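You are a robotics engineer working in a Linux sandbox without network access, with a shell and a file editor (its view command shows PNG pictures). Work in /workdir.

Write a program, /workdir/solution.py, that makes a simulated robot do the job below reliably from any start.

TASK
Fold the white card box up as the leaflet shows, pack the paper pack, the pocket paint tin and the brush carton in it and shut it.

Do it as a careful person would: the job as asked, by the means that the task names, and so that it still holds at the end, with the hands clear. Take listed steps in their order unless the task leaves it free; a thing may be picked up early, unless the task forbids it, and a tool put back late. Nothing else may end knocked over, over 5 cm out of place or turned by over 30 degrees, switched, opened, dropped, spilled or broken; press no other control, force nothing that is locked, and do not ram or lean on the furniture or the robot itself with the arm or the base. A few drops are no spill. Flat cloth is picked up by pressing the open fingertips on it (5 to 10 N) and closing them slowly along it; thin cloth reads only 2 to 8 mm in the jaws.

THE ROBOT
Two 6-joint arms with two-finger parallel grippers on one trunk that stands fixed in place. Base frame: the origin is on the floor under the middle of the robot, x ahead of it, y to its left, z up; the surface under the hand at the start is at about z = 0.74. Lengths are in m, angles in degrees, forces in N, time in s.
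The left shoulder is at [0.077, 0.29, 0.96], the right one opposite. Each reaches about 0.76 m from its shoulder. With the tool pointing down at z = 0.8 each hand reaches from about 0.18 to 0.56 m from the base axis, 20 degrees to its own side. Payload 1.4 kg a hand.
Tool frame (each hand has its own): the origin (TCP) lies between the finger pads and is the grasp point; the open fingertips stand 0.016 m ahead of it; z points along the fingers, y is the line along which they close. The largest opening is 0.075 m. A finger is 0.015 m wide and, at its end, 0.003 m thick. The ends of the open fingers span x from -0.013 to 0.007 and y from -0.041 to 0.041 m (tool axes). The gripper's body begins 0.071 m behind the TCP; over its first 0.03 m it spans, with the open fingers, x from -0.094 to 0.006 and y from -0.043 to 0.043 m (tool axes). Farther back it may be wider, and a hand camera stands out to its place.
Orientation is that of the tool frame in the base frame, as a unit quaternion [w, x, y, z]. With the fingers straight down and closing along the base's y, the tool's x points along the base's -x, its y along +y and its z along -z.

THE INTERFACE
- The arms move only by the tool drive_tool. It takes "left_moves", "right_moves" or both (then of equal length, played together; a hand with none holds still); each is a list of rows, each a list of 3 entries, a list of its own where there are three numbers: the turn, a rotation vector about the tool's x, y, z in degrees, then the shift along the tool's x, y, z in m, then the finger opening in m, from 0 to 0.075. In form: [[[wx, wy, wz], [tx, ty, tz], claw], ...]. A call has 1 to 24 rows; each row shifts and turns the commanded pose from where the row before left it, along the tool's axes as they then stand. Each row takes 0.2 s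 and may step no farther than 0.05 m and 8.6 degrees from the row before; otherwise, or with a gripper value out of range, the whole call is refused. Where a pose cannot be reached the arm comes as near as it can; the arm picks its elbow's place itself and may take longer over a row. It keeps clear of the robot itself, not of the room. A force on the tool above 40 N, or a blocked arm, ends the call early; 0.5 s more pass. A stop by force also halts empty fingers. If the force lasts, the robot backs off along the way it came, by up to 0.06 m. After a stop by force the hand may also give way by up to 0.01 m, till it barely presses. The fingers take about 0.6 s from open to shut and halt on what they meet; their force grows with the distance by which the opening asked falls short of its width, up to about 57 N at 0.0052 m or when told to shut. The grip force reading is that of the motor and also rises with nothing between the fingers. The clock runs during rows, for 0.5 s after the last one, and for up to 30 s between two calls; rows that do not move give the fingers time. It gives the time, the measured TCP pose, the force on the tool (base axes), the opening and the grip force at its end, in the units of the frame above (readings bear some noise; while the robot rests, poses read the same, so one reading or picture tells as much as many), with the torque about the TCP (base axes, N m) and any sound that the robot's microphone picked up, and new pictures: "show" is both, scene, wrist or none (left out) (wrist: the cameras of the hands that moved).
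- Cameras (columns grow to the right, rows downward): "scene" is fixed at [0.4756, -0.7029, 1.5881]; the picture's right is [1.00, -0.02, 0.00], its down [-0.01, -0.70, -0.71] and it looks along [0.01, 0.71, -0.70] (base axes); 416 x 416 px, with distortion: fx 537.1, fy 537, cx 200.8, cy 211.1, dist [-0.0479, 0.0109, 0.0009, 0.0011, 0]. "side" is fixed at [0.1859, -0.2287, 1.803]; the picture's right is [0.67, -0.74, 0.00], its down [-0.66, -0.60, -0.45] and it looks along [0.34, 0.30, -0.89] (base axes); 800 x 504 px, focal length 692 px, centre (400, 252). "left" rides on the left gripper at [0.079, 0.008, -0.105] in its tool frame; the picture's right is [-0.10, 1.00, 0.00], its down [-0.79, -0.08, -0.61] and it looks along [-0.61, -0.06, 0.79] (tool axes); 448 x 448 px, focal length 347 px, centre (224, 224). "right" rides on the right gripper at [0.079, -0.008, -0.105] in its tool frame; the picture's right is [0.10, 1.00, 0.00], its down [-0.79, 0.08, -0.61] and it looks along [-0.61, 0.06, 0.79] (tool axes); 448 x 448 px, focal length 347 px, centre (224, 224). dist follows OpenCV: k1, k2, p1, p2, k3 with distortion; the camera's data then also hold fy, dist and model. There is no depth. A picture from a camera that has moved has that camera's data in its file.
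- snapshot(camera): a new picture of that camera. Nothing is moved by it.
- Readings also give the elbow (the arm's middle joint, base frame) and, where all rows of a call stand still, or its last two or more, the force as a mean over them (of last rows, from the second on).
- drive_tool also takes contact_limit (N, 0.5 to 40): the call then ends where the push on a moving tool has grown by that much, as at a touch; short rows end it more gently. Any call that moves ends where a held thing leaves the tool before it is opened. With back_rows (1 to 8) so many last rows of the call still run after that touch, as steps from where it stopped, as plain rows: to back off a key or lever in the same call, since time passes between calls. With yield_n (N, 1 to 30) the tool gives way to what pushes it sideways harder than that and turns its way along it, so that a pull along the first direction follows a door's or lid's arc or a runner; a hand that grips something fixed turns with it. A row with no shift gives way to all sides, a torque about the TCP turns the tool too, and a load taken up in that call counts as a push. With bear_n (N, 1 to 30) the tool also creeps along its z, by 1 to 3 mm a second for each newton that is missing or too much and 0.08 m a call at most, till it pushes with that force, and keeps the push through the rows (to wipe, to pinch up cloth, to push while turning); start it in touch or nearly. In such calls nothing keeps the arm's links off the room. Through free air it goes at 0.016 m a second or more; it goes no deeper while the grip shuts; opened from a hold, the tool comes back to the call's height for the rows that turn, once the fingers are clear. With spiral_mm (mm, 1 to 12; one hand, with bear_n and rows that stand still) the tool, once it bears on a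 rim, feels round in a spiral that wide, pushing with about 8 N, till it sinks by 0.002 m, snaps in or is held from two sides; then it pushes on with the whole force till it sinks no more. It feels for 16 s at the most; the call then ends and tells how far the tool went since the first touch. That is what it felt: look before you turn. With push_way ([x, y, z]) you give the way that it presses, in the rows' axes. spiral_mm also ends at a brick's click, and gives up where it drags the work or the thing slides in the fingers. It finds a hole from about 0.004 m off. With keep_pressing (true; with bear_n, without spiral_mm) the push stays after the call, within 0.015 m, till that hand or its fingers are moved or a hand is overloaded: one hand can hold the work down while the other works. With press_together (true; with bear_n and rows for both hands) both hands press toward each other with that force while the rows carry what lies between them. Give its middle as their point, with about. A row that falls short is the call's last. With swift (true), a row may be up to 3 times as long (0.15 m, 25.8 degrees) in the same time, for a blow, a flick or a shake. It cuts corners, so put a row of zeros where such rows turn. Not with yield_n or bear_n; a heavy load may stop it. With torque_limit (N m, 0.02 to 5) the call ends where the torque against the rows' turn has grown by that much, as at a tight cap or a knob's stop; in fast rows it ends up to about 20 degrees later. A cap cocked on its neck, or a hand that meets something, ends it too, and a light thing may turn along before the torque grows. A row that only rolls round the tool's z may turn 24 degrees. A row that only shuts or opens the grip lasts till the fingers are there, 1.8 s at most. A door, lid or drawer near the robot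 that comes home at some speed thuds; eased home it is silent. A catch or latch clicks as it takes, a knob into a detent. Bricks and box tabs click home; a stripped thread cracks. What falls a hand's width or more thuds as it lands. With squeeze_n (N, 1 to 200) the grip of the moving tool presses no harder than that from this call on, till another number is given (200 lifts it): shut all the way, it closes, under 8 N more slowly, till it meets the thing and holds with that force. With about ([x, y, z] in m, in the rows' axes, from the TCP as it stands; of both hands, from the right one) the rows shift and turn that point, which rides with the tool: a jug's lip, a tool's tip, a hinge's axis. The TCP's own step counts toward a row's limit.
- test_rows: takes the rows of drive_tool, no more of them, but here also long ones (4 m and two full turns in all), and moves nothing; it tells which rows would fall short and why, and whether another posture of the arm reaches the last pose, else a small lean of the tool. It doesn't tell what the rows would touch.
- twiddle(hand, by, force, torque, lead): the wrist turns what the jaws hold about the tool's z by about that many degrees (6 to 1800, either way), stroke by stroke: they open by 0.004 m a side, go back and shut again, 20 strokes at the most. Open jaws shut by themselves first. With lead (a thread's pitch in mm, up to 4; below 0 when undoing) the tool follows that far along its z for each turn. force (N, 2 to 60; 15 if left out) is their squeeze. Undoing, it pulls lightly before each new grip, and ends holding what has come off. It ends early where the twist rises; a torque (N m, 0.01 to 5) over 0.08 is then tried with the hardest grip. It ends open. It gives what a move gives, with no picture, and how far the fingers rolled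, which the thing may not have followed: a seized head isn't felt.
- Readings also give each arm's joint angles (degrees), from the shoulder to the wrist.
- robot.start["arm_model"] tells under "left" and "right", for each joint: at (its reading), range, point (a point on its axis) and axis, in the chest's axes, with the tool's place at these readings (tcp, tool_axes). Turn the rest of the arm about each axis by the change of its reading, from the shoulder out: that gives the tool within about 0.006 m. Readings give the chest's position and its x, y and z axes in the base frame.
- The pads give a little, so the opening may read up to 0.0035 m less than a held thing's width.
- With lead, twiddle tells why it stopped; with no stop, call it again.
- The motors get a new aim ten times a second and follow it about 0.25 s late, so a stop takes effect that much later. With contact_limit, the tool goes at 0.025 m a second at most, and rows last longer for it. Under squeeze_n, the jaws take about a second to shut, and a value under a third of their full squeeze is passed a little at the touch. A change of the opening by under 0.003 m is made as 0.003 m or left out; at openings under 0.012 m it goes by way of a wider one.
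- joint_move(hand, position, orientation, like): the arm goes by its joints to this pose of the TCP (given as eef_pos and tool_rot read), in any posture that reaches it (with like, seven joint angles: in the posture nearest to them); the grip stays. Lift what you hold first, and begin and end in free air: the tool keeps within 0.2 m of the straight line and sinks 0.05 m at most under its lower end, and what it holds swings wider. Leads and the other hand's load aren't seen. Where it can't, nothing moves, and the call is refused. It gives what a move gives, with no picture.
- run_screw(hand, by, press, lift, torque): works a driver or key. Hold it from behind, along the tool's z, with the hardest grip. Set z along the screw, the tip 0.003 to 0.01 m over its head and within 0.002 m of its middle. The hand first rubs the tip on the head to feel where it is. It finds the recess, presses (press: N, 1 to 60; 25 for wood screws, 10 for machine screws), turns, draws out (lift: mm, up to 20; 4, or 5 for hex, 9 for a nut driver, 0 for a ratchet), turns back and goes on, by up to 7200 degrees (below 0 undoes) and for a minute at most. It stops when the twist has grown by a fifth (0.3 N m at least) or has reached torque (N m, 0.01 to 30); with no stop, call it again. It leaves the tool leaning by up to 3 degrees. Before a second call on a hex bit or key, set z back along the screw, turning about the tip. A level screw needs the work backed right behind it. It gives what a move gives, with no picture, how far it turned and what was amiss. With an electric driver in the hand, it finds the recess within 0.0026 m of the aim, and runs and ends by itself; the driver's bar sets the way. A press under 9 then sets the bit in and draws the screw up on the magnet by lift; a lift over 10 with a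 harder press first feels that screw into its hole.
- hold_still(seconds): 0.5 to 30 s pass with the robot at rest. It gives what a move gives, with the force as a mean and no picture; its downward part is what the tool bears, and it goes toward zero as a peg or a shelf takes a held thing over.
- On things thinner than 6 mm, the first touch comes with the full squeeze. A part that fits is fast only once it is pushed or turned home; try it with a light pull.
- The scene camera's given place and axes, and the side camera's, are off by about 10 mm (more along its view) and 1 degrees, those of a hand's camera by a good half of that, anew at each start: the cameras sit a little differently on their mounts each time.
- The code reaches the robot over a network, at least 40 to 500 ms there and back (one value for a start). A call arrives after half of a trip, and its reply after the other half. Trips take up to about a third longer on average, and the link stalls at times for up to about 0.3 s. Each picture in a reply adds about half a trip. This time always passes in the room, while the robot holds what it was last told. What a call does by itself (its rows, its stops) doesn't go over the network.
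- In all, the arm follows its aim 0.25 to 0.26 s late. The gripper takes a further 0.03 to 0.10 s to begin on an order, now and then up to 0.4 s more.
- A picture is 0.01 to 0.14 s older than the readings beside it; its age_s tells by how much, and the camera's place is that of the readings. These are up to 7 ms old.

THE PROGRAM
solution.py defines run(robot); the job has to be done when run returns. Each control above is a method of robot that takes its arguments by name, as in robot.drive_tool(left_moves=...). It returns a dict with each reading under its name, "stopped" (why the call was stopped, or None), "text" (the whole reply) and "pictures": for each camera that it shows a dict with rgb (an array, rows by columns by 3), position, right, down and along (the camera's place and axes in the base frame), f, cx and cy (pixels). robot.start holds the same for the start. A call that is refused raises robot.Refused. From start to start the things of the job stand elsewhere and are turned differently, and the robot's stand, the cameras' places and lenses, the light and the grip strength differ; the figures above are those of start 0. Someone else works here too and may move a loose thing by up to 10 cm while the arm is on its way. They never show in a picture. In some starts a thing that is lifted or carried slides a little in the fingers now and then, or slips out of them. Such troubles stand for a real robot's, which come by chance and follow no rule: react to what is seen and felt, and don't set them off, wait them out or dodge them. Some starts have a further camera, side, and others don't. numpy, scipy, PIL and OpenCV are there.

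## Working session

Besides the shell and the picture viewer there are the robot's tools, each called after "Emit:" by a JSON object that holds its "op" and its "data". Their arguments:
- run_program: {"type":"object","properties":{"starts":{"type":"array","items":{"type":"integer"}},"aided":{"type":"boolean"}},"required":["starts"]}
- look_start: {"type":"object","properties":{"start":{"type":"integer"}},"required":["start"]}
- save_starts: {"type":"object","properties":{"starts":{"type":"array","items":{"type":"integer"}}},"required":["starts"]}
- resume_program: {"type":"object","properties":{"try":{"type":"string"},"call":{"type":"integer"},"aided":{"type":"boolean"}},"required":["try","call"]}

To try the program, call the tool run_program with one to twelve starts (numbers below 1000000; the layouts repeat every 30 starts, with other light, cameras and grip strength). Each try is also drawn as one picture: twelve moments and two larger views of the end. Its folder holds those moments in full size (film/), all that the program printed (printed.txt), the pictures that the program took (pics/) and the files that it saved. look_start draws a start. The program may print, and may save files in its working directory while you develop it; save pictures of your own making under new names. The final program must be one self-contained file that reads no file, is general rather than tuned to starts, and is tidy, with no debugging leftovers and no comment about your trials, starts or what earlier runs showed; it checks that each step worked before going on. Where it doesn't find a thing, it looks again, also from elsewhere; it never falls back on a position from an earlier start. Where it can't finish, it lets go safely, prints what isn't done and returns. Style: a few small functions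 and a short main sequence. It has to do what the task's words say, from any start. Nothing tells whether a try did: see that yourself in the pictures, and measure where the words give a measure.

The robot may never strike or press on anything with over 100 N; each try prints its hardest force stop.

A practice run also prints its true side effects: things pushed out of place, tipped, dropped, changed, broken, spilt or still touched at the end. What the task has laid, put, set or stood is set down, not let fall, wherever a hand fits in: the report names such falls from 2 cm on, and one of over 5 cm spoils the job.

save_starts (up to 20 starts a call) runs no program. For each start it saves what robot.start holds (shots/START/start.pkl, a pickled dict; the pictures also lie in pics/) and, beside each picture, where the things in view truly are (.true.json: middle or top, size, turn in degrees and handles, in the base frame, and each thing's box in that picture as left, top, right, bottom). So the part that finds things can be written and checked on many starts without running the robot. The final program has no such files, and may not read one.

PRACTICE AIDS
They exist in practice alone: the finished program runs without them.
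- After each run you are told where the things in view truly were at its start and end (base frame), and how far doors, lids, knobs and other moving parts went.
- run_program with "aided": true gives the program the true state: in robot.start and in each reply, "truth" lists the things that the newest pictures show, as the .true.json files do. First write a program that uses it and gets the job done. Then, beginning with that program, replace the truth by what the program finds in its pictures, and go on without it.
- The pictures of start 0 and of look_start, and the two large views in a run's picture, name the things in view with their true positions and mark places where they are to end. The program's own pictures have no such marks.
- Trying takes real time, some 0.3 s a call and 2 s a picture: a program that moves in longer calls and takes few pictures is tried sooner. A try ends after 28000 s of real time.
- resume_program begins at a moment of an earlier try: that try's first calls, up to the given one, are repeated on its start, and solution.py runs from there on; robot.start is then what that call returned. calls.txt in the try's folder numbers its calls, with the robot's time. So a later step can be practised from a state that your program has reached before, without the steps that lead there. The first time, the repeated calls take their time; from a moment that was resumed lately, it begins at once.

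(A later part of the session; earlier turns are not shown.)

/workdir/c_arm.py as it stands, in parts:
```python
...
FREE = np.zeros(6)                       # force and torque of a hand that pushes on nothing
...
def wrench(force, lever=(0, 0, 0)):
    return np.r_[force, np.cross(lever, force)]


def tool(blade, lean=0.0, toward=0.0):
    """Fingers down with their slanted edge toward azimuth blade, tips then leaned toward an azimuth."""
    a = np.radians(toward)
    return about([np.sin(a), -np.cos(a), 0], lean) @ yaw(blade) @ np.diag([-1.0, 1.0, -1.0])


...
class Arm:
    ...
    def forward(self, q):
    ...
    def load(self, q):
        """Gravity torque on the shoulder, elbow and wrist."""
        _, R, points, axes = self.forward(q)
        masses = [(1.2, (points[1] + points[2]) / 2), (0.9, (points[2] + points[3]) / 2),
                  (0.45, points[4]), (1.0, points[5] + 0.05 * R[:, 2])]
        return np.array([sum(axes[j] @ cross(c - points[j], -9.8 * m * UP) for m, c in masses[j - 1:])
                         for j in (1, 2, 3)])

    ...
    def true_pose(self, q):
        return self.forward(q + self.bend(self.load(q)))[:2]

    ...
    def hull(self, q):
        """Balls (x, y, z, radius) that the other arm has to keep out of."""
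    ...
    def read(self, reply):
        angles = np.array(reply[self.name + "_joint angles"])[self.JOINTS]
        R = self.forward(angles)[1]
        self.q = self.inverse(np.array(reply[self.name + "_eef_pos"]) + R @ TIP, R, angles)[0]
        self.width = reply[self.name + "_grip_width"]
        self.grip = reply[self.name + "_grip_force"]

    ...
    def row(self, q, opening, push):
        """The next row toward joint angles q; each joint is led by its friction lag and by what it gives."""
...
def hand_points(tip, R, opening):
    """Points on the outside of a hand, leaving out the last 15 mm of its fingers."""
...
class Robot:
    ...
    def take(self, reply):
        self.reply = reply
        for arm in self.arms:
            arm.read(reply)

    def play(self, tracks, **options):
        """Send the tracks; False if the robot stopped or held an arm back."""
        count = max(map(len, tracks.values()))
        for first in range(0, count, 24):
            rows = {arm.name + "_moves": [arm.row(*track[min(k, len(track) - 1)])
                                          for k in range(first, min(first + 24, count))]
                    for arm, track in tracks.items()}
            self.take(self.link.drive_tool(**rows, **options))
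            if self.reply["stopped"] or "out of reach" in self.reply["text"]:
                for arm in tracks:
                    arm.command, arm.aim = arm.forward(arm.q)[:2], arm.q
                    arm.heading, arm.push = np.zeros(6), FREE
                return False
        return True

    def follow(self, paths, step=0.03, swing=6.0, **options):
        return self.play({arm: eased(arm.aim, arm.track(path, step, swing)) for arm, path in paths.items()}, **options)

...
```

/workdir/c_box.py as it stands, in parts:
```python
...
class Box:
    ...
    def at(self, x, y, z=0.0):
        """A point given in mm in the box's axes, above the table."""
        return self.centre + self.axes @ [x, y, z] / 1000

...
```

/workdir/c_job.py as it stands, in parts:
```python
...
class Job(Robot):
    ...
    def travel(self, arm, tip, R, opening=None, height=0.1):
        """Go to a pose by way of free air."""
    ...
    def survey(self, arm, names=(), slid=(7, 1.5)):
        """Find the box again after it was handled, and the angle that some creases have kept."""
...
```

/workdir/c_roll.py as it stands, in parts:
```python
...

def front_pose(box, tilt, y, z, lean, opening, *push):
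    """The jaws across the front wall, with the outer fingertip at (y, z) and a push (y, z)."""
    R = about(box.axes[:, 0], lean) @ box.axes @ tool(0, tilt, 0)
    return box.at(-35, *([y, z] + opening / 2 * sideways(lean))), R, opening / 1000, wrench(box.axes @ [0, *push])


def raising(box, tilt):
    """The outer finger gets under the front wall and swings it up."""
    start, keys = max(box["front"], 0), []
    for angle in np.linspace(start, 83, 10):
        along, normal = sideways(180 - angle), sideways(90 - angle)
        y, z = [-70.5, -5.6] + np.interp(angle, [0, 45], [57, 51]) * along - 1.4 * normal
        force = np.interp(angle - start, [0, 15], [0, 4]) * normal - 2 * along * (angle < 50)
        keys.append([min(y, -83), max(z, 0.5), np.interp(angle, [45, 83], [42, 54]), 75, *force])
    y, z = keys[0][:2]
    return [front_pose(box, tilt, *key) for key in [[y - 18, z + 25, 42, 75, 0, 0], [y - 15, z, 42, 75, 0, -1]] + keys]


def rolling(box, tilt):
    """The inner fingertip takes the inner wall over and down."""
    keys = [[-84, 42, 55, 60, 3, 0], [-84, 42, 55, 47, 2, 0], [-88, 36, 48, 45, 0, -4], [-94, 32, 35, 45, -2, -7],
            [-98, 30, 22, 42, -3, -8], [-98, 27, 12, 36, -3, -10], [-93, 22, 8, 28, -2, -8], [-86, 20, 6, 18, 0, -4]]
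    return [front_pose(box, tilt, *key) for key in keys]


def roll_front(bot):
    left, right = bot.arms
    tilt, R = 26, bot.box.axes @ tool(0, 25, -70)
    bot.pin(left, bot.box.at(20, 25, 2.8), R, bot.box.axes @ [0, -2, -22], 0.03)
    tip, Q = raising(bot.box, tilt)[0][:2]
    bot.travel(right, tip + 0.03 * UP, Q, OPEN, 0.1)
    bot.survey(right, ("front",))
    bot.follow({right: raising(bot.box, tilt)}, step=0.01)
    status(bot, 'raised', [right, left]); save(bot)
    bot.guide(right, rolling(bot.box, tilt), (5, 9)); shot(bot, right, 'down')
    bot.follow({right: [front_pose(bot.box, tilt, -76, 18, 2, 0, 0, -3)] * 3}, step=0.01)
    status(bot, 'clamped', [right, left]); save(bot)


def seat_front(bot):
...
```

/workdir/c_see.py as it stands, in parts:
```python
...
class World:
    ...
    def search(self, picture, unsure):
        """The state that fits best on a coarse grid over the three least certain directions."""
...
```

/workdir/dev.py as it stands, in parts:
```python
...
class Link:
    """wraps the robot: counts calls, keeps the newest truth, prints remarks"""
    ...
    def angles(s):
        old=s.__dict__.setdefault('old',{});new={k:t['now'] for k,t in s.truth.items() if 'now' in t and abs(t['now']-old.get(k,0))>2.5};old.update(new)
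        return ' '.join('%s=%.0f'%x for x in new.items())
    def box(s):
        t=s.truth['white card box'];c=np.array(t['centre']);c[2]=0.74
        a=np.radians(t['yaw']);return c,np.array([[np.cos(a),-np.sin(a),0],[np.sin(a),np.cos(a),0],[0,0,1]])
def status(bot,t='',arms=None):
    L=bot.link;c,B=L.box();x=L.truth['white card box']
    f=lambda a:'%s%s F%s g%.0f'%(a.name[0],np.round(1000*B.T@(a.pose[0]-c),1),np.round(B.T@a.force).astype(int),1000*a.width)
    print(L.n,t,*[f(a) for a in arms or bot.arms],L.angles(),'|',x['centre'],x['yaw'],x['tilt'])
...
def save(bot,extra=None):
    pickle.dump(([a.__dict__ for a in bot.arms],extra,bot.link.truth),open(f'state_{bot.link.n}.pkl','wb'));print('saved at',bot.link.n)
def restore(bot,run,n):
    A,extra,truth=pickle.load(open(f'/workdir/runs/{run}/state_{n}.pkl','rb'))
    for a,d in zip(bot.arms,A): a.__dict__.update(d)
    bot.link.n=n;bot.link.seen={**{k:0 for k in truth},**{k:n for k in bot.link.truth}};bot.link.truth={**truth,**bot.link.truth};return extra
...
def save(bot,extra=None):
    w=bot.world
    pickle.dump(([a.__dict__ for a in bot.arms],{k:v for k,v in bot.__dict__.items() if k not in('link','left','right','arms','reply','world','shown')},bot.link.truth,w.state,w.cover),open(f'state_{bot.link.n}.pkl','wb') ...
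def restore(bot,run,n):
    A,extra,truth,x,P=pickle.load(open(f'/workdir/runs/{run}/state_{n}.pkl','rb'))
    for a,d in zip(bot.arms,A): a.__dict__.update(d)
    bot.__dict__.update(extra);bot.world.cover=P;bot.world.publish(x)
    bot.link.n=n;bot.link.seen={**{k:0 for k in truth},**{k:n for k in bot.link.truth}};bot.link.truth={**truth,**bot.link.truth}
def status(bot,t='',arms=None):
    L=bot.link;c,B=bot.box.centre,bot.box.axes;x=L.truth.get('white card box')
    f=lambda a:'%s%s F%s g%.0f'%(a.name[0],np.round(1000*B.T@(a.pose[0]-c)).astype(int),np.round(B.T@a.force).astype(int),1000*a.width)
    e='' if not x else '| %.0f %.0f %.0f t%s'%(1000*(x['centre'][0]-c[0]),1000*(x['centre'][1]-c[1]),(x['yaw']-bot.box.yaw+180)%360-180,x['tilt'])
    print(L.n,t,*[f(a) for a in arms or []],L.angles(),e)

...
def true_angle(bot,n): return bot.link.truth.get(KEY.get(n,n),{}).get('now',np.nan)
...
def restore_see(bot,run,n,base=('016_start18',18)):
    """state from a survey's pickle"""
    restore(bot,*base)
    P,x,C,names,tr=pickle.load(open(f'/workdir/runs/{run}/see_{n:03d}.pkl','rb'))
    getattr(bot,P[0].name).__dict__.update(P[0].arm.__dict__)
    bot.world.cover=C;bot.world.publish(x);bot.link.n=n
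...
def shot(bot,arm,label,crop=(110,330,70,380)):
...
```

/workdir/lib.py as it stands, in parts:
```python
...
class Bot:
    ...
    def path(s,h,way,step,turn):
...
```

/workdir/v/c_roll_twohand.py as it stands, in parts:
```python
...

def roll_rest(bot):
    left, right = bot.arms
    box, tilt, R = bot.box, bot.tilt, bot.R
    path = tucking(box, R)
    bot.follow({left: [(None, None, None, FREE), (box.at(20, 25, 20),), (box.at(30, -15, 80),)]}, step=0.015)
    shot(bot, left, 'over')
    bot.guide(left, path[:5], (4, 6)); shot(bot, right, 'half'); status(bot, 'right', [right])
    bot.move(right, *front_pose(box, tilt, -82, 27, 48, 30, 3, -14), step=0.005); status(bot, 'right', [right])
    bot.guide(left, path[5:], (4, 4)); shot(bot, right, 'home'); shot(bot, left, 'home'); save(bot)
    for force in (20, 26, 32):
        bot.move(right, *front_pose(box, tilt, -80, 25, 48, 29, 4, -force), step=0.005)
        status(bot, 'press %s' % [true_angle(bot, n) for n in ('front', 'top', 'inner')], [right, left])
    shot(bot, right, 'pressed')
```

```bash
cd /workdir; python3 - <<'EOF'
s=open('c_arm.py').read()
i=s.index('    def play(self');j=s.index('    def follow(self')
s=s[:i]+'''    def play(self, tracks, holding=False, **options):
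        """Send the tracks; False if the robot stopped or held an arm back. Card may slip out unless holding."""
        first, count = 0, max(map(len, tracks.values()))
        while first < count:
            last = min(first + 24, count)
            rows = {arm.name + "_moves": [arm.row(*track[min(k, len(track) - 1)]) for k in range(first, last)]
                    for arm, track in tracks.items()}
            self.take(self.link.drive_tool(**rows, **options))
            stop, first = self.reply["stopped"] or "", last
            if not stop and "out of reach" not in self.reply["text"]:
                continue
            for arm in self.arms if stop else tracks:
                arm.command, arm.heading = arm.forward(arm.q)[:2], np.zeros(6)
            pressing = {arm: [(arm.aim, arm.opening, arm.push)] * 3 for arm in self.arms
                        if arm not in tracks and arm.push.any()}
            if "left the tool" in stop and not holding:
                done = last - len(next(iter(rows.values()))) + int(re.search(r"row (\\d+)", stop)[1])
                rest = {arm: [track[min(done, len(track)) - 1]] * 2 + track[done:] for arm, track in tracks.items()}
                return self.play({**rest, **pressing}, **options)
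            for arm in tracks:
                arm.aim, arm.push = arm.q, FREE
            if stop and pressing:
                self.play(pressing)
            return False
        return True

'''+s[j:]
open('c_arm.py','w').write(s)
s=open('c_roll.py').read()
s=s.replace("def front_pose(box, tilt, y, z,","def front_pose(box, tilt, x, y, z,").replace("return box.at(-35, *(","return box.at(x, *(")
s=s.replace("keys.append([min(y, -83), max(z, 0.5), np.interp(angle, [45, 83], [42, 54]), 75, *force])",
 "keys.append([np.interp(angle, [35, 83], [-8, -35]), min(y, -83), max(z, 0.5), np.interp(angle, [45, 83], [46, 54]), 75, *force])")
s=s.replace("y, z = keys[0][:2]","x, y, z = keys[0][:3]").replace("[[y - 18, z + 25, 42, 75, 0, 0], [y - 15, z, 42, 75, 0, -1]]","[[x, y - 18, z + 25, 46, 75, 0, 0], [x, y - 15, z, 46, 75, 0, -1]]")
s=s.replace("return [front_pose(box, tilt, *key) for key in keys]","return [front_pose(box, tilt, -35, *key) for key in keys]").replace("front_pose(bot.box, tilt, -76,","front_pose(bot.box, tilt, -35, -76,")
s=s.replace("    bot.follow({right: raising(bot.box, tilt)}, step=0.01)","    assert bot.follow({right: raising(bot.box, tilt)}, step=0.01)")
open('c_roll.py','w').write(s)
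EOF
cat > solution.py <<'EOF'
import sys; sys.path.insert(0,'/workdir')
from c_roll import *
from dev import *
def run(robot):
    bot=Job(Link(robot));L,R=bot.arms;w=bot.world
    restore(bot,'043_start18',349);bot.link.angles()
    roll_front(bot)
    seat_front(bot)
EOF
```

```text
(no output)
```

Emit:
{"op": "resume_program", "data": {"try": "043_start18", "call": 349, "aided": true}}

```text
start 18: the program crashed; ended at 755 s after 11 calls; force stops 1, the hardest at 40 N; side effects: kit box is still touched; picture: runs/059_start18/film.png
truly, at the start (base frame, m): white card box middle [0.425, 0.082, 0.741], turned 0.0 degrees; paper pack middle [0.293, -0.107, 0.748], turned 147.0 degrees; white card box inside top [0.425, 0.083, 0.743], turned 0.0 degrees; pocket paint tin middle [0.311, -0.221, 0.749], turned -162.0 degrees; brush carton middle [0.585, -0.137, 0.748], turned -134.0 degrees; white card box left side middle [0.313, 0.081, 0.741], turned to 0.0 degrees (shut 90.0, open 0.0); white card box left back ear middle [0.313, 0.182, 0.741], turned to 0.0 degrees (shut 90.0, open 0.0); white card box left front ear middle [0.313, -0.021, 0.741], turned to -0.0 degrees (shut 90.0, open 0.0); white card box back wall middle [0.424, 0.183, 0.741], turned to -0.0 degrees (shut 90.0, open 0.0); white card box front wall middle [0.425, -0.02, 0.741], turned to -0.0 degrees (shut 90.0, open 0.0); white card box wall top middle [0.425, -0.049, 0.741], turned to -0.0 degrees (shut 90.0, open 0.0); white card box left lid wing middle [0.323, 0.283, 0.741], turned to 0.0 degrees (shut 90.0, open 0.0); white card box inner wall middle [0.425, -0.077, 0.741], turned to -0.0 degrees (shut 90.0, open 0.0); white card box lid middle [0.424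, 0.28, 0.741], turned to 0.0 degrees (shut 90.0, open 0.0); white card box right side middle [0.536, 0.082, 0.741], turned to 0.0 degrees (shut 90.0, open 0.0); white card box right back ear middle [0.536, 0.183, 0.741], turned to 0.0 degrees (shut 90.0, open 0.0)
truly, at the end (base frame, m): white card box middle [0.404, 0.186, 0.741], turned -1.0 degrees; paper pack middle [0.293, -0.107, 0.748], turned 147.0 degrees; white card box inside top [0.404, 0.187, 0.743], turned -1.0 degrees; pocket paint tin middle [0.311, -0.221, 0.749], turned -162.0 degrees; brush carton middle [0.585, -0.137, 0.748], turned -134.0 degrees; white card box inner wall middle [0.401, 0.049, 0.779], turned to 62.6 degrees (shut 90.0, open 0.0); white card box wall top middle [0.401, 0.057, 0.754], turned to 4.6 degrees (shut 90.0, open 0.0); white card box front wall middle [0.402, 0.084, 0.747], turned to 12.7 degrees (shut 90.0, open 0.0); white card box left front ear middle [0.338, 0.107, 0.772], turned to 76.9 degrees (shut 90.0, open 0.0); white card box right back ear middle [0.47, 0.267, 0.77], turned to 70.5 degrees (shut 90.0, open 0.0); white card box back wall middle [0.407, 0.287, 0.741], turned to 0.0 degrees (shut 90.0, open 0.0); white card box right side middle [0.494, 0.183, 0.766], turned to 81.8 degrees (shut 90.0, open 0.0); white card box right front ear middle [0.465, 0.102, 0.77], turned to 72.2 degrees (shut 90.0, open 0.0); white card box left back ear middle [0.341, 0.267, 0.772], turned to 77.1 degrees (shut 90.0, open 0.0); white card box left side middle [0.312, 0.188, 0.766], turned to 76.7 degrees (shut 90.0, open 0.0); white card box lid middle [0.409, 0.384, 0.746], turned to 4.0 degrees (shut 90.0, open 0.0)
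truly, parts that move: white card box left side turns from 90 (shut) to 0 (open) degrees: 0 at the start, 0 to 76.7 on the way, 76.7 at the end; white card box left back ear turns from 90 (shut) to 0 (open) degrees: 0 at the start, 0 to 77.1 on the way, 77.1 at the end; white card box left front ear turns from 90 (shut) to 0 (open) degrees: -0 at the start, -0 to 76.9 on the way, 76.9 at the end; white card box back wall turns from 90 (shut) to 0 (open) degrees: -0 at the start, -0.8 to -0 on the way, 0 at the end; white card box front wall turns from 90 (shut) to 0 (open) degrees: -0 at the start, -0 to 12.7 on the way, 12.7 at the end; white card box wall top turns from 90 (shut) to 0 (open) degrees: -0 at the start, -0 to 4.6 on the way, 4.6 at the end; white card box left lid wing turns from 90 (shut) to 0 (open) degrees: 0 at the start, 0 to 0 on the way, 0 at the end; white card box inner wall turns from 90 (shut) to 0 (open) degrees: -0 at the start, -0 to 62.6 on the way, 62.6 at the end
358 see front 16/13 at 387 188 -0 [0.6 0.8 0.6 0.8]
  STOP 359 stopped in row 10 (right hand): the force on the tool passed its limit at 40 N (the readings are from after the stop); the commanded pose is now the measured one
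Traceback (most recent call last):
  File "solution.py", line 7, in run
    roll_front(bot)
    ~~~~~~~~~~^^^^^
  File "/workdir/c_roll.py", line 43, in roll_front
    assert bot.follow({right: raising(bot.box, tilt)}, step=0.01)
           ~~~~~~~~~~^^^^^^^^^^^^^^^^^^^^^^^^^^^^^^^^^^^^^^^^^^^^
AssertionError
```

```bash
cd /workdir; cat > t_c.py <<'EOF'
import pickle,sys
from c_roll import *
from dev import *
start=pickle.load(open('shots/18/start.pkl','rb'))
class Lk: pass
l=Lk();l.start=start;l.truth={};l.seen={}
bot=Job(l);restore(bot,'043_start18',349);restore_see(bot,'059_start18',358,('043_start18',349));L,R=bot.arms;box=bot.box
print(R.low,R.high)
T=R.track(raising(box,26),0.01,6)
for q,o,p in T[:14]:
    r=R.row(q,o,p);tip,Q=R.true_pose(q);H=R.hull(q);P=hand_points(tip,Q,o)
    print(np.round(q),np.round(1000*box.axes.T@(tip-box.centre)),np.round(r[0],1),np.round(1000*np.array(r[1])),'low %.0f %.0f'%(1000*(H[7:,2]-H[7:,3]-TABLE).min(),1000*(P[:,2].min()-TABLE)),np.round(P[-8:].mean(0),3))
EOF
python3 t_c.py; ls runs/059_start18/film
```

```text
[-148.  -88.   22.  -88.    2. -118.] [173. 118. 175.  88. 178. 118.]
[ 39.  31. 123. -26.  76.  56.] [  -7. -119.   75.] [ 0.6 -1.  -0. ] [ 0. -7.  6.] low 100 52 [0.254 0.018 0.866]
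[ 39.  33. 123. -28.  76.  56.] [  -7. -117.   68.] [-0.1  0.  -0. ] [ 4. -5.  5.] low 92 44 [0.254 0.019 0.858]
[ 39.  34. 123. -30.  76.  56.] [  -8. -116.   60.] [-0.1  0.  -0. ] [ 4. -5.  5.] low 83 36 [0.253 0.02  0.85 ]
[ 40.  36. 123. -31.  76.  56.] [  -8. -115.   52.] [-0.8 -0.6 -0.3] [-3.  2.  8.] low 75 27 [0.253 0.021 0.842]
[ 40.  38. 123. -33.  76.  56.] [  -8. -114.   43.] [0.5 0.2 0.1] [ 5. -8.  6.] low 66 19 [0.253 0.022 0.834]
[ 40.  40. 123. -34.  76.  56.] [  -8. -113.   35.] [0.5 0.2 0.1] [ 4. -8.  6.] low 58 11 [0.253 0.023 0.825]
[ 41.  40. 121. -34.  77.  57.] [  -8. -105.   35.] [-0.4  0.6  0.1] [4. 9. 5.] low 58 11 [0.253 0.031 0.825]
[ 41.  41. 120. -33.  78.  58.] [ -8. -98.  35.] [-1.4 -0.  -0.2] [ 2. 13.  5.] low 58 11 [0.253 0.038 0.825]
[ 42.  40. 120. -32.  78.  58.] [ -8. -95.  41.] [-5.1 -2.1 -0.9] [-16.  42. -11.] low 64 17 [0.253 0.042 0.832]
[ 42.  39. 119. -30.  78.  58.] [ -8. -91.  47.] [-3.3 -0.6 -0.4] [-5. 25. -1.] low 70 23 [0.253 0.045 0.838]
[ 43.  38. 118. -29.  79.  58.] [-10. -86.  52.] [0.4 0.3 0.1] [3. 5. 0.] low 76 28 [0.252 0.05  0.843]
[ 44.  38. 118. -28.  80.  59.] [-14. -81.  57.] [0.4 0.3 0.2] [ 6.  4. -0.] low 80 33 [0.247 0.055 0.847]
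[ 44.  37. 119. -30.  79.  60.] [-18. -77.  62.] [-2.   0.6  0.7] [ 7.  4. -6.] low 84 37 [0.243 0.058 0.851]
[ 45.  37. 120. -32.  79.  62.] [-22. -72.  66.] [-1.   0.3  0.7] [ 6.  4. -1.] low 87 40 [0.239 0.061 0.854]
00_736s.png
01_736s.png
02_736s.png
03_736s.png
04_736s.png
05_736s.png
06_755s.png
07_755s.png
08_755s.png
09_755s.png
10_755s.png
11_755s.png
```

```bash
cd /workdir; cat > solution.py <<'EOF'
import sys; sys.path.insert(0,'/workdir')
from c_roll import *
from dev import *
def run(robot):
    bot=Job(Link(robot));L,R=bot.arms;w=bot.world
    restore(bot,'043_start18',349);bot.link.angles()
    tilt, Q = 26, bot.box.axes @ tool(0, 25, -70)
    bot.pin(L, bot.box.at(20, 25, 2.8), Q, bot.box.axes @ [0, -2, -22], 0.03)
    tip, Q = raising(bot.box, tilt)[0][:2]
    bot.travel(R, tip + 0.03 * UP, Q, OPEN, 0.1)
    bot.survey(R, ("front",));save(bot)
    T=R.track(raising(bot.box,tilt),0.01,6)
    for a,b in ((0,5),(5,6),(6,7),(7,8),(8,9),(9,10),(10,11),(11,12)):
        ok=bot.play({R:T[a:b]});status(bot,'%d %s %s'%(b,bot.reply['right_ft_force'],bot.reply['right_wrist_torque']),[R])
        if b in (6,8,9,10): shot(bot,R,str(b))
        if not ok: break
    shot(bot,'scene','')
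EOF
```

```text
(no output)
```

Emit:
{"op": "resume_program", "data": {"try": "043_start18", "call": 349, "aided": true}}

```text
start 18: the program ran to its end; ended at 759 s after 22 calls; force stops 0; side effects: kit box is still touched; kit box front is still touched; picture: runs/060_start18/film.png
truly, at the start (base frame, m): white card box middle [0.425, 0.082, 0.741], turned 0.0 degrees; paper pack middle [0.293, -0.107, 0.748], turned 147.0 degrees; white card box inside top [0.425, 0.083, 0.743], turned 0.0 degrees; pocket paint tin middle [0.311, -0.221, 0.749], turned -162.0 degrees; brush carton middle [0.585, -0.137, 0.748], turned -134.0 degrees; white card box left side middle [0.313, 0.081, 0.741], turned to 0.0 degrees (shut 90.0, open 0.0); white card box left back ear middle [0.313, 0.182, 0.741], turned to 0.0 degrees (shut 90.0, open 0.0); white card box left front ear middle [0.313, -0.021, 0.741], turned to -0.0 degrees (shut 90.0, open 0.0); white card box back wall middle [0.424, 0.183, 0.741], turned to -0.0 degrees (shut 90.0, open 0.0); white card box front wall middle [0.425, -0.02, 0.741], turned to -0.0 degrees (shut 90.0, open 0.0); white card box wall top middle [0.425, -0.049, 0.741], turned to -0.0 degrees (shut 90.0, open 0.0); white card box left lid wing middle [0.323, 0.283, 0.741], turned to 0.0 degrees (shut 90.0, open 0.0); white card box inner wall middle [0.425, -0.077, 0.741], turned to -0.0 degrees (shut 90.0, open 0.0); white card box lid middle [0.424, 0.28, 0.741], turned to 0.0 degrees (shut 90.0, open 0.0); white card box right side middle [0.536, 0.082, 0.741], turned to 0.0 degrees (shut 90.0, open 0.0); white card box right back ear middle [0.536, 0.183, 0.741], turned to 0.0 degrees (shut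 90.0, open 0.0)
truly, at the end (base frame, m): white card box middle [0.404, 0.186, 0.741], turned -1.0 degrees; paper pack middle [0.293, -0.107, 0.748], turned 147.0 degrees; white card box inside top [0.404, 0.187, 0.743], turned -1.0 degrees; pocket paint tin middle [0.311, -0.221, 0.749], turned -162.0 degrees; brush carton middle [0.585, -0.137, 0.748], turned -134.0 degrees; white card box inner wall middle [0.402, 0.077, 0.804], turned to 62.5 degrees (shut 90.0, open 0.0); white card box wall top middle [0.401, 0.07, 0.779], turned to 4.6 degrees (shut 90.0, open 0.0); white card box front wall middle [0.402, 0.091, 0.759], turned to 43.4 degrees (shut 90.0, open 0.0); white card box left front ear middle [0.338, 0.107, 0.772], turned to 76.9 degrees (shut 90.0, open 0.0); white card box right back ear middle [0.472, 0.267, 0.771], turned to 70.5 degrees (shut 90.0, open 0.0); white card box back wall middle [0.407, 0.287, 0.741], turned to 0.0 degrees (shut 90.0, open 0.0); white card box right side middle [0.496, 0.183, 0.766], turned to 78.0 degrees (shut 90.0, open 0.0); white card box right front ear middle [0.466, 0.103, 0.772], turned to 74.5 degrees (shut 90.0, open 0.0); white card box left back ear middle [0.341, 0.267, 0.772], turned to 77.1 degrees (shut 90.0, open 0.0); white card box left side middle [0.312, 0.188, 0.766], turned to 76.7 degrees (shut 90.0, open 0.0); white card box lid middle [0.409, 0.384, 0.746], turned to 4.0 degrees (shut 90.0, open 0.0)
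truly, parts that move: white card box left side turns from 90 (shut) to 0 (open) degrees: 0 at the start, 0 to 76.7 on the way, 76.7 at the end; white card box left back ear turns from 90 (shut) to 0 (open) degrees: 0 at the start, 0 to 77.1 on the way, 77.1 at the end; white card box left front ear turns from 90 (shut) to 0 (open) degrees: -0 at the start, -0 to 76.9 on the way, 76.9 at the end; white card box back wall turns from 90 (shut) to 0 (open) degrees: -0 at the start, -0.8 to -0 on the way, 0 at the end; white card box front wall turns from 90 (shut) to 0 (open) degrees: -0 at the start, -0 to 43.4 on the way, 43.4 at the end; white card box wall top turns from 90 (shut) to 0 (open) degrees: -0 at the start, -0 to 4.6 on the way, 4.6 at the end; white card box left lid wing turns from 90 (shut) to 0 (open) degrees: 0 at the start, 0 to 0 on the way, 0 at the end; white card box inner wall turns from 90 (shut) to 0 (open) degrees: -0 at the start, -0 to 62.6 on the way, 62.5 at the end
358 see front 16/13 at 387 188 -0 [0.7 0.8 0.6 0.8]
saved at 358
359 5 [-0.8, -1.9, 1.8] [-0.02, 0.05, 0.05] r(-10,-117,38)F(2,4,-3)g75  | 17 -2 -1 t0
360 6 [-2.9, -5.5, 8.3] [-0.38, 0.12, 0.0] r(-10,-117,32)F(3,6,-4)g75  | 17 -2 -1 t0
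362 7 [-1.1, -1.3, 1.0] [-0.03, 0.01, 0.08] r(-10,-109,33)F(3,7,-5)g75  | 17 -2 -1 t0
363 8 [-2.2, -4.1, 3.1] [-0.08, -0.02, 0.01] r(-13,-97,34)F(2,5,-3)g75  | 17 -2 -1 t0
365 9 [-1.0, -2.5, -2.5] [-0.02, -0.01, -0.03] r(-10,-94,39)F(1,5,-2)g75 front=17 | 17 -2 -1 t0
367 10 [-0.9, -4.7, -3.4] [-0.04, -0.02, -0.04] r(-9,-86,52)F(1,6,-1)g75 front=33 | 17 -2 -1 t0
369 11 [-0.1, -3.9, -3.5] [-0.01, -0.03, 0.04] r(-8,-81,57)F(1,6,-1)g75 front=39 R=79 | 17 -2 -1 t0
370 12 [1.3, -3.9, -4.3] [-0.04, -0.07, -0.03] r(-8,-78,59)F(-0,5,-0)g75 front=43 | 17 -2 -1 t0
```

```bash
cd /workdir; python3 - <<'EOF'
s=open('c_roll.py').read()
s=s.replace("max(z, 0.5)","max(z, 2)").replace("[x, y - 15, z, 46, 75, 0, -1]","[x, y - 15, z, 46, 75, 0, 0]")
s=s.replace('''    assert bot.follow({right: raising(bot.box, tilt)}, step=0.01)''','''

def roll_rest(bot):
    left, right = bot.arms
    tilt = 26
    assert bot.follow({right: raising(bot.box, tilt)}, step=0.007, swing=2)''')
open('c_roll.py','w').write(s)
EOF
cat > solution.py <<'EOF'
import sys; sys.path.insert(0,'/workdir')
from c_roll import *
from dev import *
def run(robot):
    bot=Job(Link(robot));L,R=bot.arms;w=bot.world
    restore(bot,'060_start18',358);bot.link.angles()
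    roll_rest(bot)
    seat_front(bot)
EOF
```

```text
(no output)
```

Emit:
{"op": "resume_program", "data": {"try": "060_start18", "call": 358, "aided": true}}

```text
start 18: the program ran to its end; ended at 817 s after 54 calls; force stops 0; side effects: kit box front is still touched; kit box inner is still touched; picture: runs/061_start18/film.png
truly, at the start (base frame, m): white card box middle [0.425, 0.082, 0.741], turned 0.0 degrees; paper pack middle [0.293, -0.107, 0.748], turned 147.0 degrees; white card box inside top [0.425, 0.083, 0.743], turned 0.0 degrees; pocket paint tin middle [0.311, -0.221, 0.749], turned -162.0 degrees; brush carton middle [0.585, -0.137, 0.748], turned -134.0 degrees; white card box left side middle [0.313, 0.081, 0.741], turned to 0.0 degrees (shut 90.0, open 0.0); white card box left back ear middle [0.313, 0.182, 0.741], turned to 0.0 degrees (shut 90.0, open 0.0); white card box left front ear middle [0.313, -0.021, 0.741], turned to -0.0 degrees (shut 90.0, open 0.0); white card box back wall middle [0.424, 0.183, 0.741], turned to -0.0 degrees (shut 90.0, open 0.0); white card box front wall middle [0.425, -0.02, 0.741], turned to -0.0 degrees (shut 90.0, open 0.0); white card box wall top middle [0.425, -0.049, 0.741], turned to -0.0 degrees (shut 90.0, open 0.0); white card box left lid wing middle [0.323, 0.283, 0.741], turned to 0.0 degrees (shut 90.0, open 0.0); white card box inner wall middle [0.425, -0.077, 0.741], turned to -0.0 degrees (shut 90.0, open 0.0); white card box lid middle [0.424, 0.28, 0.741], turned to 0.0 degrees (shut 90.0, open 0.0); white card box right side middle [0.536, 0.082, 0.741], turned to 0.0 degrees (shut 90.0, open 0.0); white card box right back ear middle [0.536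, 0.183, 0.741], turned to 0.0 degrees (shut 90.0, open 0.0)
truly, at the end (base frame, m): white card box middle [0.402, 0.184, 0.742], turned -1.0 degrees; paper pack middle [0.293, -0.107, 0.748], turned 147.0 degrees; white card box inside top [0.402, 0.186, 0.743], turned -1.0 degrees; pocket paint tin middle [0.311, -0.221, 0.749], turned -162.0 degrees; brush carton middle [0.585, -0.137, 0.748], turned -134.0 degrees; white card box left front ear middle [0.342, 0.112, 0.768], turned to 89.9 degrees (shut 90.0, open 0.0); white card box inner wall middle [0.4, 0.115, 0.771], turned to 119.8 degrees (shut 90.0, open 0.0); white card box front wall middle [0.4, 0.108, 0.767], turned to 90.4 degrees (shut 90.0, open 0.0); white card box wall top middle [0.4, 0.111, 0.794], turned to 55.2 degrees (shut 90.0, open 0.0); white card box right front ear middle [0.458, 0.109, 0.768], turned to 89.9 degrees (shut 90.0, open 0.0); white card box right side middle [0.489, 0.182, 0.767], turned to 87.8 degrees (shut 90.0, open 0.0); white card box left side middle [0.314, 0.186, 0.767], turned to 87.8 degrees (shut 90.0, open 0.0); white card box left back ear middle [0.344, 0.265, 0.768], turned to 77.1 degrees (shut 90.0, open 0.0); white card box right back ear middle [0.465, 0.265, 0.768], turned to 70.4 degrees (shut 90.0, open 0.0); white card box back wall middle [0.404, 0.286, 0.742], turned to -1.3 degrees (shut 90.0, open 0.0); white card box right lid wing middle [0.49, 0.383, 0.763], turned to 86.5 degrees (shut 90.0, open 0.0)
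truly, parts that move: white card box left side turns from 90 (shut) to 0 (open) degrees: 0 at the start, 0 to 87.8 on the way, 87.8 at the end; white card box left back ear turns from 90 (shut) to 0 (open) degrees: 0 at the start, 0 to 77.1 on the way, 77.1 at the end; white card box left front ear turns from 90 (shut) to 0 (open) degrees: -0 at the start, -0 to 105.8 on the way, 89.9 at the end; white card box back wall turns from 90 (shut) to 0 (open) degrees: -0 at the start, -1.3 to -0 on the way, -1.3 at the end; white card box front wall turns from 90 (shut) to 0 (open) degrees: -0 at the start, -0 to 92.8 on the way, 90.4 at the end; white card box wall top turns from 90 (shut) to 0 (open) degrees: -0 at the start, -0 to 57.9 on the way, 55.2 at the end; white card box left lid wing turns from 90 (shut) to 0 (open) degrees: 0 at the start, 0 to 0 on the way, 0 at the end; white card box inner wall turns from 90 (shut) to 0 (open) degrees: -0 at the start, -0 to 125.4 on the way, 119.8 at the end
360 raised r(-22,-66,71)F(-1,7,1)g75 l(16,26,2)F(0,-3,-23)g0 L=74 LF=83 front=71 R=74 RF=83 | 17 -2 -2 t0
saved at 360
363 miss 1 -2 r(-32,-68,68)F(-3,-1,3)g60 LF=86 front=80 RF=86 | 17 -2 -2 t0
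364 miss -1 -1 r(-37,-70,62)F(-2,-0,2)g47 front=82 | 17 -2 -2 t0
367 miss -3 -2 r(-38,-70,55)F(2,3,-8)g44 LF=90 inner=75 | 17 -2 -2 t0
370 miss -5 -4 r(-37,-71,49)F(5,4,-19)g45 LF=98 front=88 inner=79 RF=96 | 17 -2 -2 t0
373 miss -10 -9 r(-37,-69,47)F(6,0,-22)g43 L=78 LF=105 front=93 top=7 inner=83 R=78 RF=102 | 17 -2 -2 t0
376 miss -11 -13 r(-38,-69,44)F(8,-1,-27)g36 top=10 inner=86 | 17 -2 -2 t0
379 miss -13 -23 r(-35,-66,47)F(9,3,-27)g31 L=83 LF=102 top=3 inner=100 R=82 RF=100 | 17 -2 -2 t0
382 miss -7 -9 r(-27,-70,30)F(6,5,-18)g19 L=86 LF=90 top=29 inner=125 R=86 RF=90 | 17 -2 -2 t0
384 clamped r(-29,-73,27)F(1,1,-8)g9 l(16,26,2)F(0,-3,-23)g0 top=54 | 17 -2 -2 t0
saved at 384
388 loose r(-30,-75,24)F(1,1,-5)g10 inner=121 | 15 -4 -1 t0
saved at 388
390 touch 16 [90.5, 55.6, 120.7] l(55,-49,37)F(0,-0,-2)g0  | 15 -4 -1 t0
394 touch 12 [90.4, 54.0, 120.5] l(56,-59,40)F(0,-1,-3)g0  | 15 -4 -1 t0
398 touch 8 [90.4, 54.2, 120.4] l(56,-61,39)F(0,-1,-4)g0  | 15 -4 -1 t0
402 touch 4 [90.4, 54.4, 120.3] l(55,-66,39)F(-0,-1,-3)g0  | 15 -3 -1 t0
406 touch 0 [90.4, 54.6, 120.1] l(60,-73,55)F(1,-2,-6)g0  | 15 -3 -1 t0
410 touch -4 [90.4, 55.0, 119.9] l(61,-77,56)F(1,-3,-8)g0  | 15 -4 -1 t0
```

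View /workdir/runs/061_start18/shots.png

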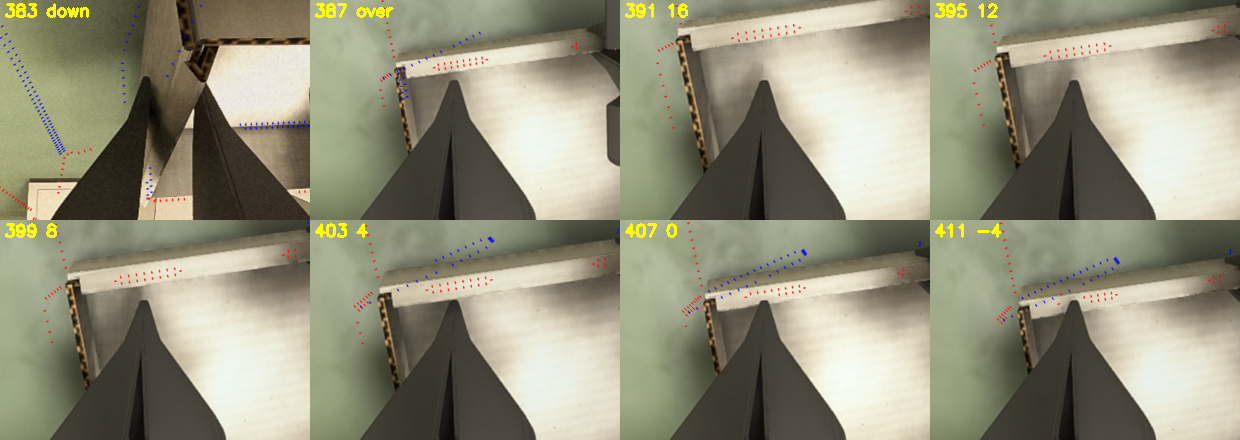

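```bash
cd /workdir; cat > solution.py <<'EOF'
import sys; sys.path.insert(0,'/workdir')
from c_roll import *
from dev import *
def run(robot):
    bot=Job(Link(robot));left,right=bot.arms;w=bot.world
    restore(bot,'061_start18',388);bot.link.angles();box=bot.box
    R = box.axes @ tool(90, 23, -120)
    ang = lambda: [true_angle(bot, n) for n in ('front', 'top', 'inner')]
    y=-75
    bot.follow({left: [(box.at(60, y, 70), R, None, FREE)]}, step=0.01)
    for f in (4,15, 22, 28, 33):
        bot.follow({left: [(box.at(60, y, 53), R, None, wrench(-f * UP))]}, step=0.006,swing=3)
        status(bot, 'press %d %s %s' % (f, ang(),bot.reply['left_ft_force']), [left])
    shot(bot, left, 'pressed'); shot(bot, right, 'pressed')
    bot.follow({right: [(None, None, 0.0)] * 3}); status(bot, 'shut %s' % ang(), [right])
    bot.follow({right: [(None, None, 0.016)] * 3}); status(bot, 'loose %s' % ang(), [right])
    bot.follow({right: [(None, None, 0.0)] * 3}); status(bot, 'shut %s' % ang(), [right])
    bot.follow({left: [(box.at(60, y, 53), R, None, FREE),(box.at(60, y, 80),)]}, step=0.01)
    bot.follow({right: [(None, None, 0.03)] * 3}); status(bot, 'loose %s' % ang(), [right])
    shot(bot, left, 'free'); shot(bot, right, 'free');save(bot)
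EOF
```

```text
(no output)
```

Emit:
{"op": "resume_program", "data": {"try": "061_start18", "call": 388, "aided": true}}

```text
start 18: the program ran to its end; ended at 810 s after 15 calls; force stops 0; side effects: none; picture: runs/062_start18/film.png
truly, at the start (base frame, m): white card box middle [0.425, 0.082, 0.741], turned 0.0 degrees; paper pack middle [0.293, -0.107, 0.748], turned 147.0 degrees; white card box inside top [0.425, 0.083, 0.743], turned 0.0 degrees; pocket paint tin middle [0.311, -0.221, 0.749], turned -162.0 degrees; brush carton middle [0.585, -0.137, 0.748], turned -134.0 degrees; white card box left side middle [0.313, 0.081, 0.741], turned to 0.0 degrees (shut 90.0, open 0.0); white card box left back ear middle [0.313, 0.182, 0.741], turned to 0.0 degrees (shut 90.0, open 0.0); white card box left front ear middle [0.313, -0.021, 0.741], turned to -0.0 degrees (shut 90.0, open 0.0); white card box back wall middle [0.424, 0.183, 0.741], turned to -0.0 degrees (shut 90.0, open 0.0); white card box front wall middle [0.425, -0.02, 0.741], turned to -0.0 degrees (shut 90.0, open 0.0); white card box wall top middle [0.425, -0.049, 0.741], turned to -0.0 degrees (shut 90.0, open 0.0); white card box left lid wing middle [0.323, 0.283, 0.741], turned to 0.0 degrees (shut 90.0, open 0.0); white card box inner wall middle [0.425, -0.077, 0.741], turned to -0.0 degrees (shut 90.0, open 0.0); white card box lid middle [0.424, 0.28, 0.741], turned to 0.0 degrees (shut 90.0, open 0.0); white card box right side middle [0.536, 0.082, 0.741], turned to 0.0 degrees (shut 90.0, open 0.0); white card box right back ear middle [0.536, 0.183, 0.741], turned to 0.0 degrees (shut 90.0, open 0.0)
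truly, at the end (base frame, m): white card box middle [0.402, 0.184, 0.742], turned -2.0 degrees; paper pack middle [0.293, -0.107, 0.748], turned 147.0 degrees; white card box inside top [0.402, 0.186, 0.743], turned -2.0 degrees; pocket paint tin middle [0.311, -0.221, 0.749], turned -162.0 degrees; brush carton middle [0.585, -0.137, 0.748], turned -134.0 degrees; white card box left front ear middle [0.343, 0.112, 0.767], turned to 89.6 degrees (shut 90.0, open 0.0); white card box inner wall middle [0.4, 0.114, 0.767], turned to 90.2 degrees (shut 90.0, open 0.0); white card box front wall middle [0.4, 0.107, 0.767], turned to 89.4 degrees (shut 90.0, open 0.0); white card box wall top middle [0.4, 0.11, 0.792], turned to 89.0 degrees (shut 90.0, open 0.0); white card box right front ear middle [0.458, 0.109, 0.767], turned to 89.6 degrees (shut 90.0, open 0.0); white card box left side middle [0.316, 0.187, 0.767], turned to 89.2 degrees (shut 90.0, open 0.0); white card box right side middle [0.489, 0.181, 0.767], turned to 89.2 degrees (shut 90.0, open 0.0); white card box left back ear middle [0.345, 0.265, 0.767], turned to 77.1 degrees (shut 90.0, open 0.0); white card box right back ear middle [0.465, 0.264, 0.767], turned to 70.4 degrees (shut 90.0, open 0.0); white card box back wall middle [0.406, 0.286, 0.742], turned to -0.9 degrees (shut 90.0, open 0.0); white card box right lid wing middle [0.492, 0.382, 0.764], turned to 86.5 degrees (shut 90.0, open 0.0)
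truly, parts that move: white card box left side turns from 90 (shut) to 0 (open) degrees: 0 at the start, 0 to 89.2 on the way, 89.2 at the end; white card box left back ear turns from 90 (shut) to 0 (open) degrees: 0 at the start, 0 to 77.1 on the way, 77.1 at the end; white card box left front ear turns from 90 (shut) to 0 (open) degrees: -0 at the start, -0 to 105.8 on the way, 89.6 at the end; white card box back wall turns from 90 (shut) to 0 (open) degrees: -0 at the start, -1.4 to -0 on the way, -0.9 at the end; white card box front wall turns from 90 (shut) to 0 (open) degrees: -0 at the start, -0 to 92.8 on the way, 89.4 at the end; white card box wall top turns from 90 (shut) to 0 (open) degrees: -0 at the start, -0 to 90.7 on the way, 89 at the end; white card box left lid wing turns from 90 (shut) to 0 (open) degrees: 0 at the start, 0 to 0 on the way, 0 at the end; white card box inner wall turns from 90 (shut) to 0 (open) degrees: -0 at the start, -0 to 125.4 on the way, 90.2 at the end
390 press 4 [90.5, 55.7, 120.5] [-0.3, 2.6, 7.0] l(59,-73,55)F(1,-3,-7)g0  | 15 -4 -1 t0
391 press 15 [90.3, 57.4, 118.1] [1.4, 2.0, 17.5] l(58,-73,52)F(0,-2,-17)g0 top=57 inner=118 | 15 -4 -2 t1
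392 press 22 [89.7, 69.8, 107.4] [1.0, 2.9, 23.8] l(56,-71,48)F(-0,-2,-24)g0 top=70 inner=107 | 15 -4 -2 t0
393 press 28 [89.7, 69.9, 107.4] [2.4, 1.5, 28.5] l(54,-71,44)F(-0,-2,-29)g0  | 15 -4 -2 t0
394 press 33 [89.7, 69.9, 107.3] [2.9, 1.6, 31.5] l(54,-71,42)F(-1,-1,-34)g0  | 15 -4 -2 t0
397 shut [89.9, 73.1, 107.2] r(-30,-76,24)F(1,1,-5)g8 top=73 | 15 -4 -2 t1
  ! 398 heard: click, click
398 loose [89.5, 90.0, 90.5] r(-31,-75,24)F(1,1,-5)g15 top=90 inner=90 | 15 -4 -2 t0
399 shut [89.5, 90.6, 90.0] r(-30,-76,24)F(1,1,-4)g9  | 15 -4 -2 t0
401 loose [89.4, 89.0, 90.2] r(-32,-75,22)F(1,1,-4)g30  | 15 -4 -2 t0
saved at 403
```

```bash
cd /workdir; cat > t_c.py <<'EOF'
import cv2,glob,numpy as np
im=cv2.imread('shots/0/pics/'+[f.split('/')[-1] for f in glob.glob('shots/0/pics/*side.png')][0])
src=np.float32([[335,-18],[586,47],[522,209],[312,122]]);dst=np.float32([[0,0],[1000,0],[1000,720],[0,720]])
cv2.imwrite('v/a.png',cv2.warpPerspective(im,cv2.getPerspectiveTransform(src,dst),(1000,720),flags=cv2.INTER_CUBIC))
EOF
python3 t_c.py; ls v pics | head -30
```

```text
pics:

v:
F.pkl
a.png
b.png
c.png
c_roll_twohand.py
tmpl.png
```

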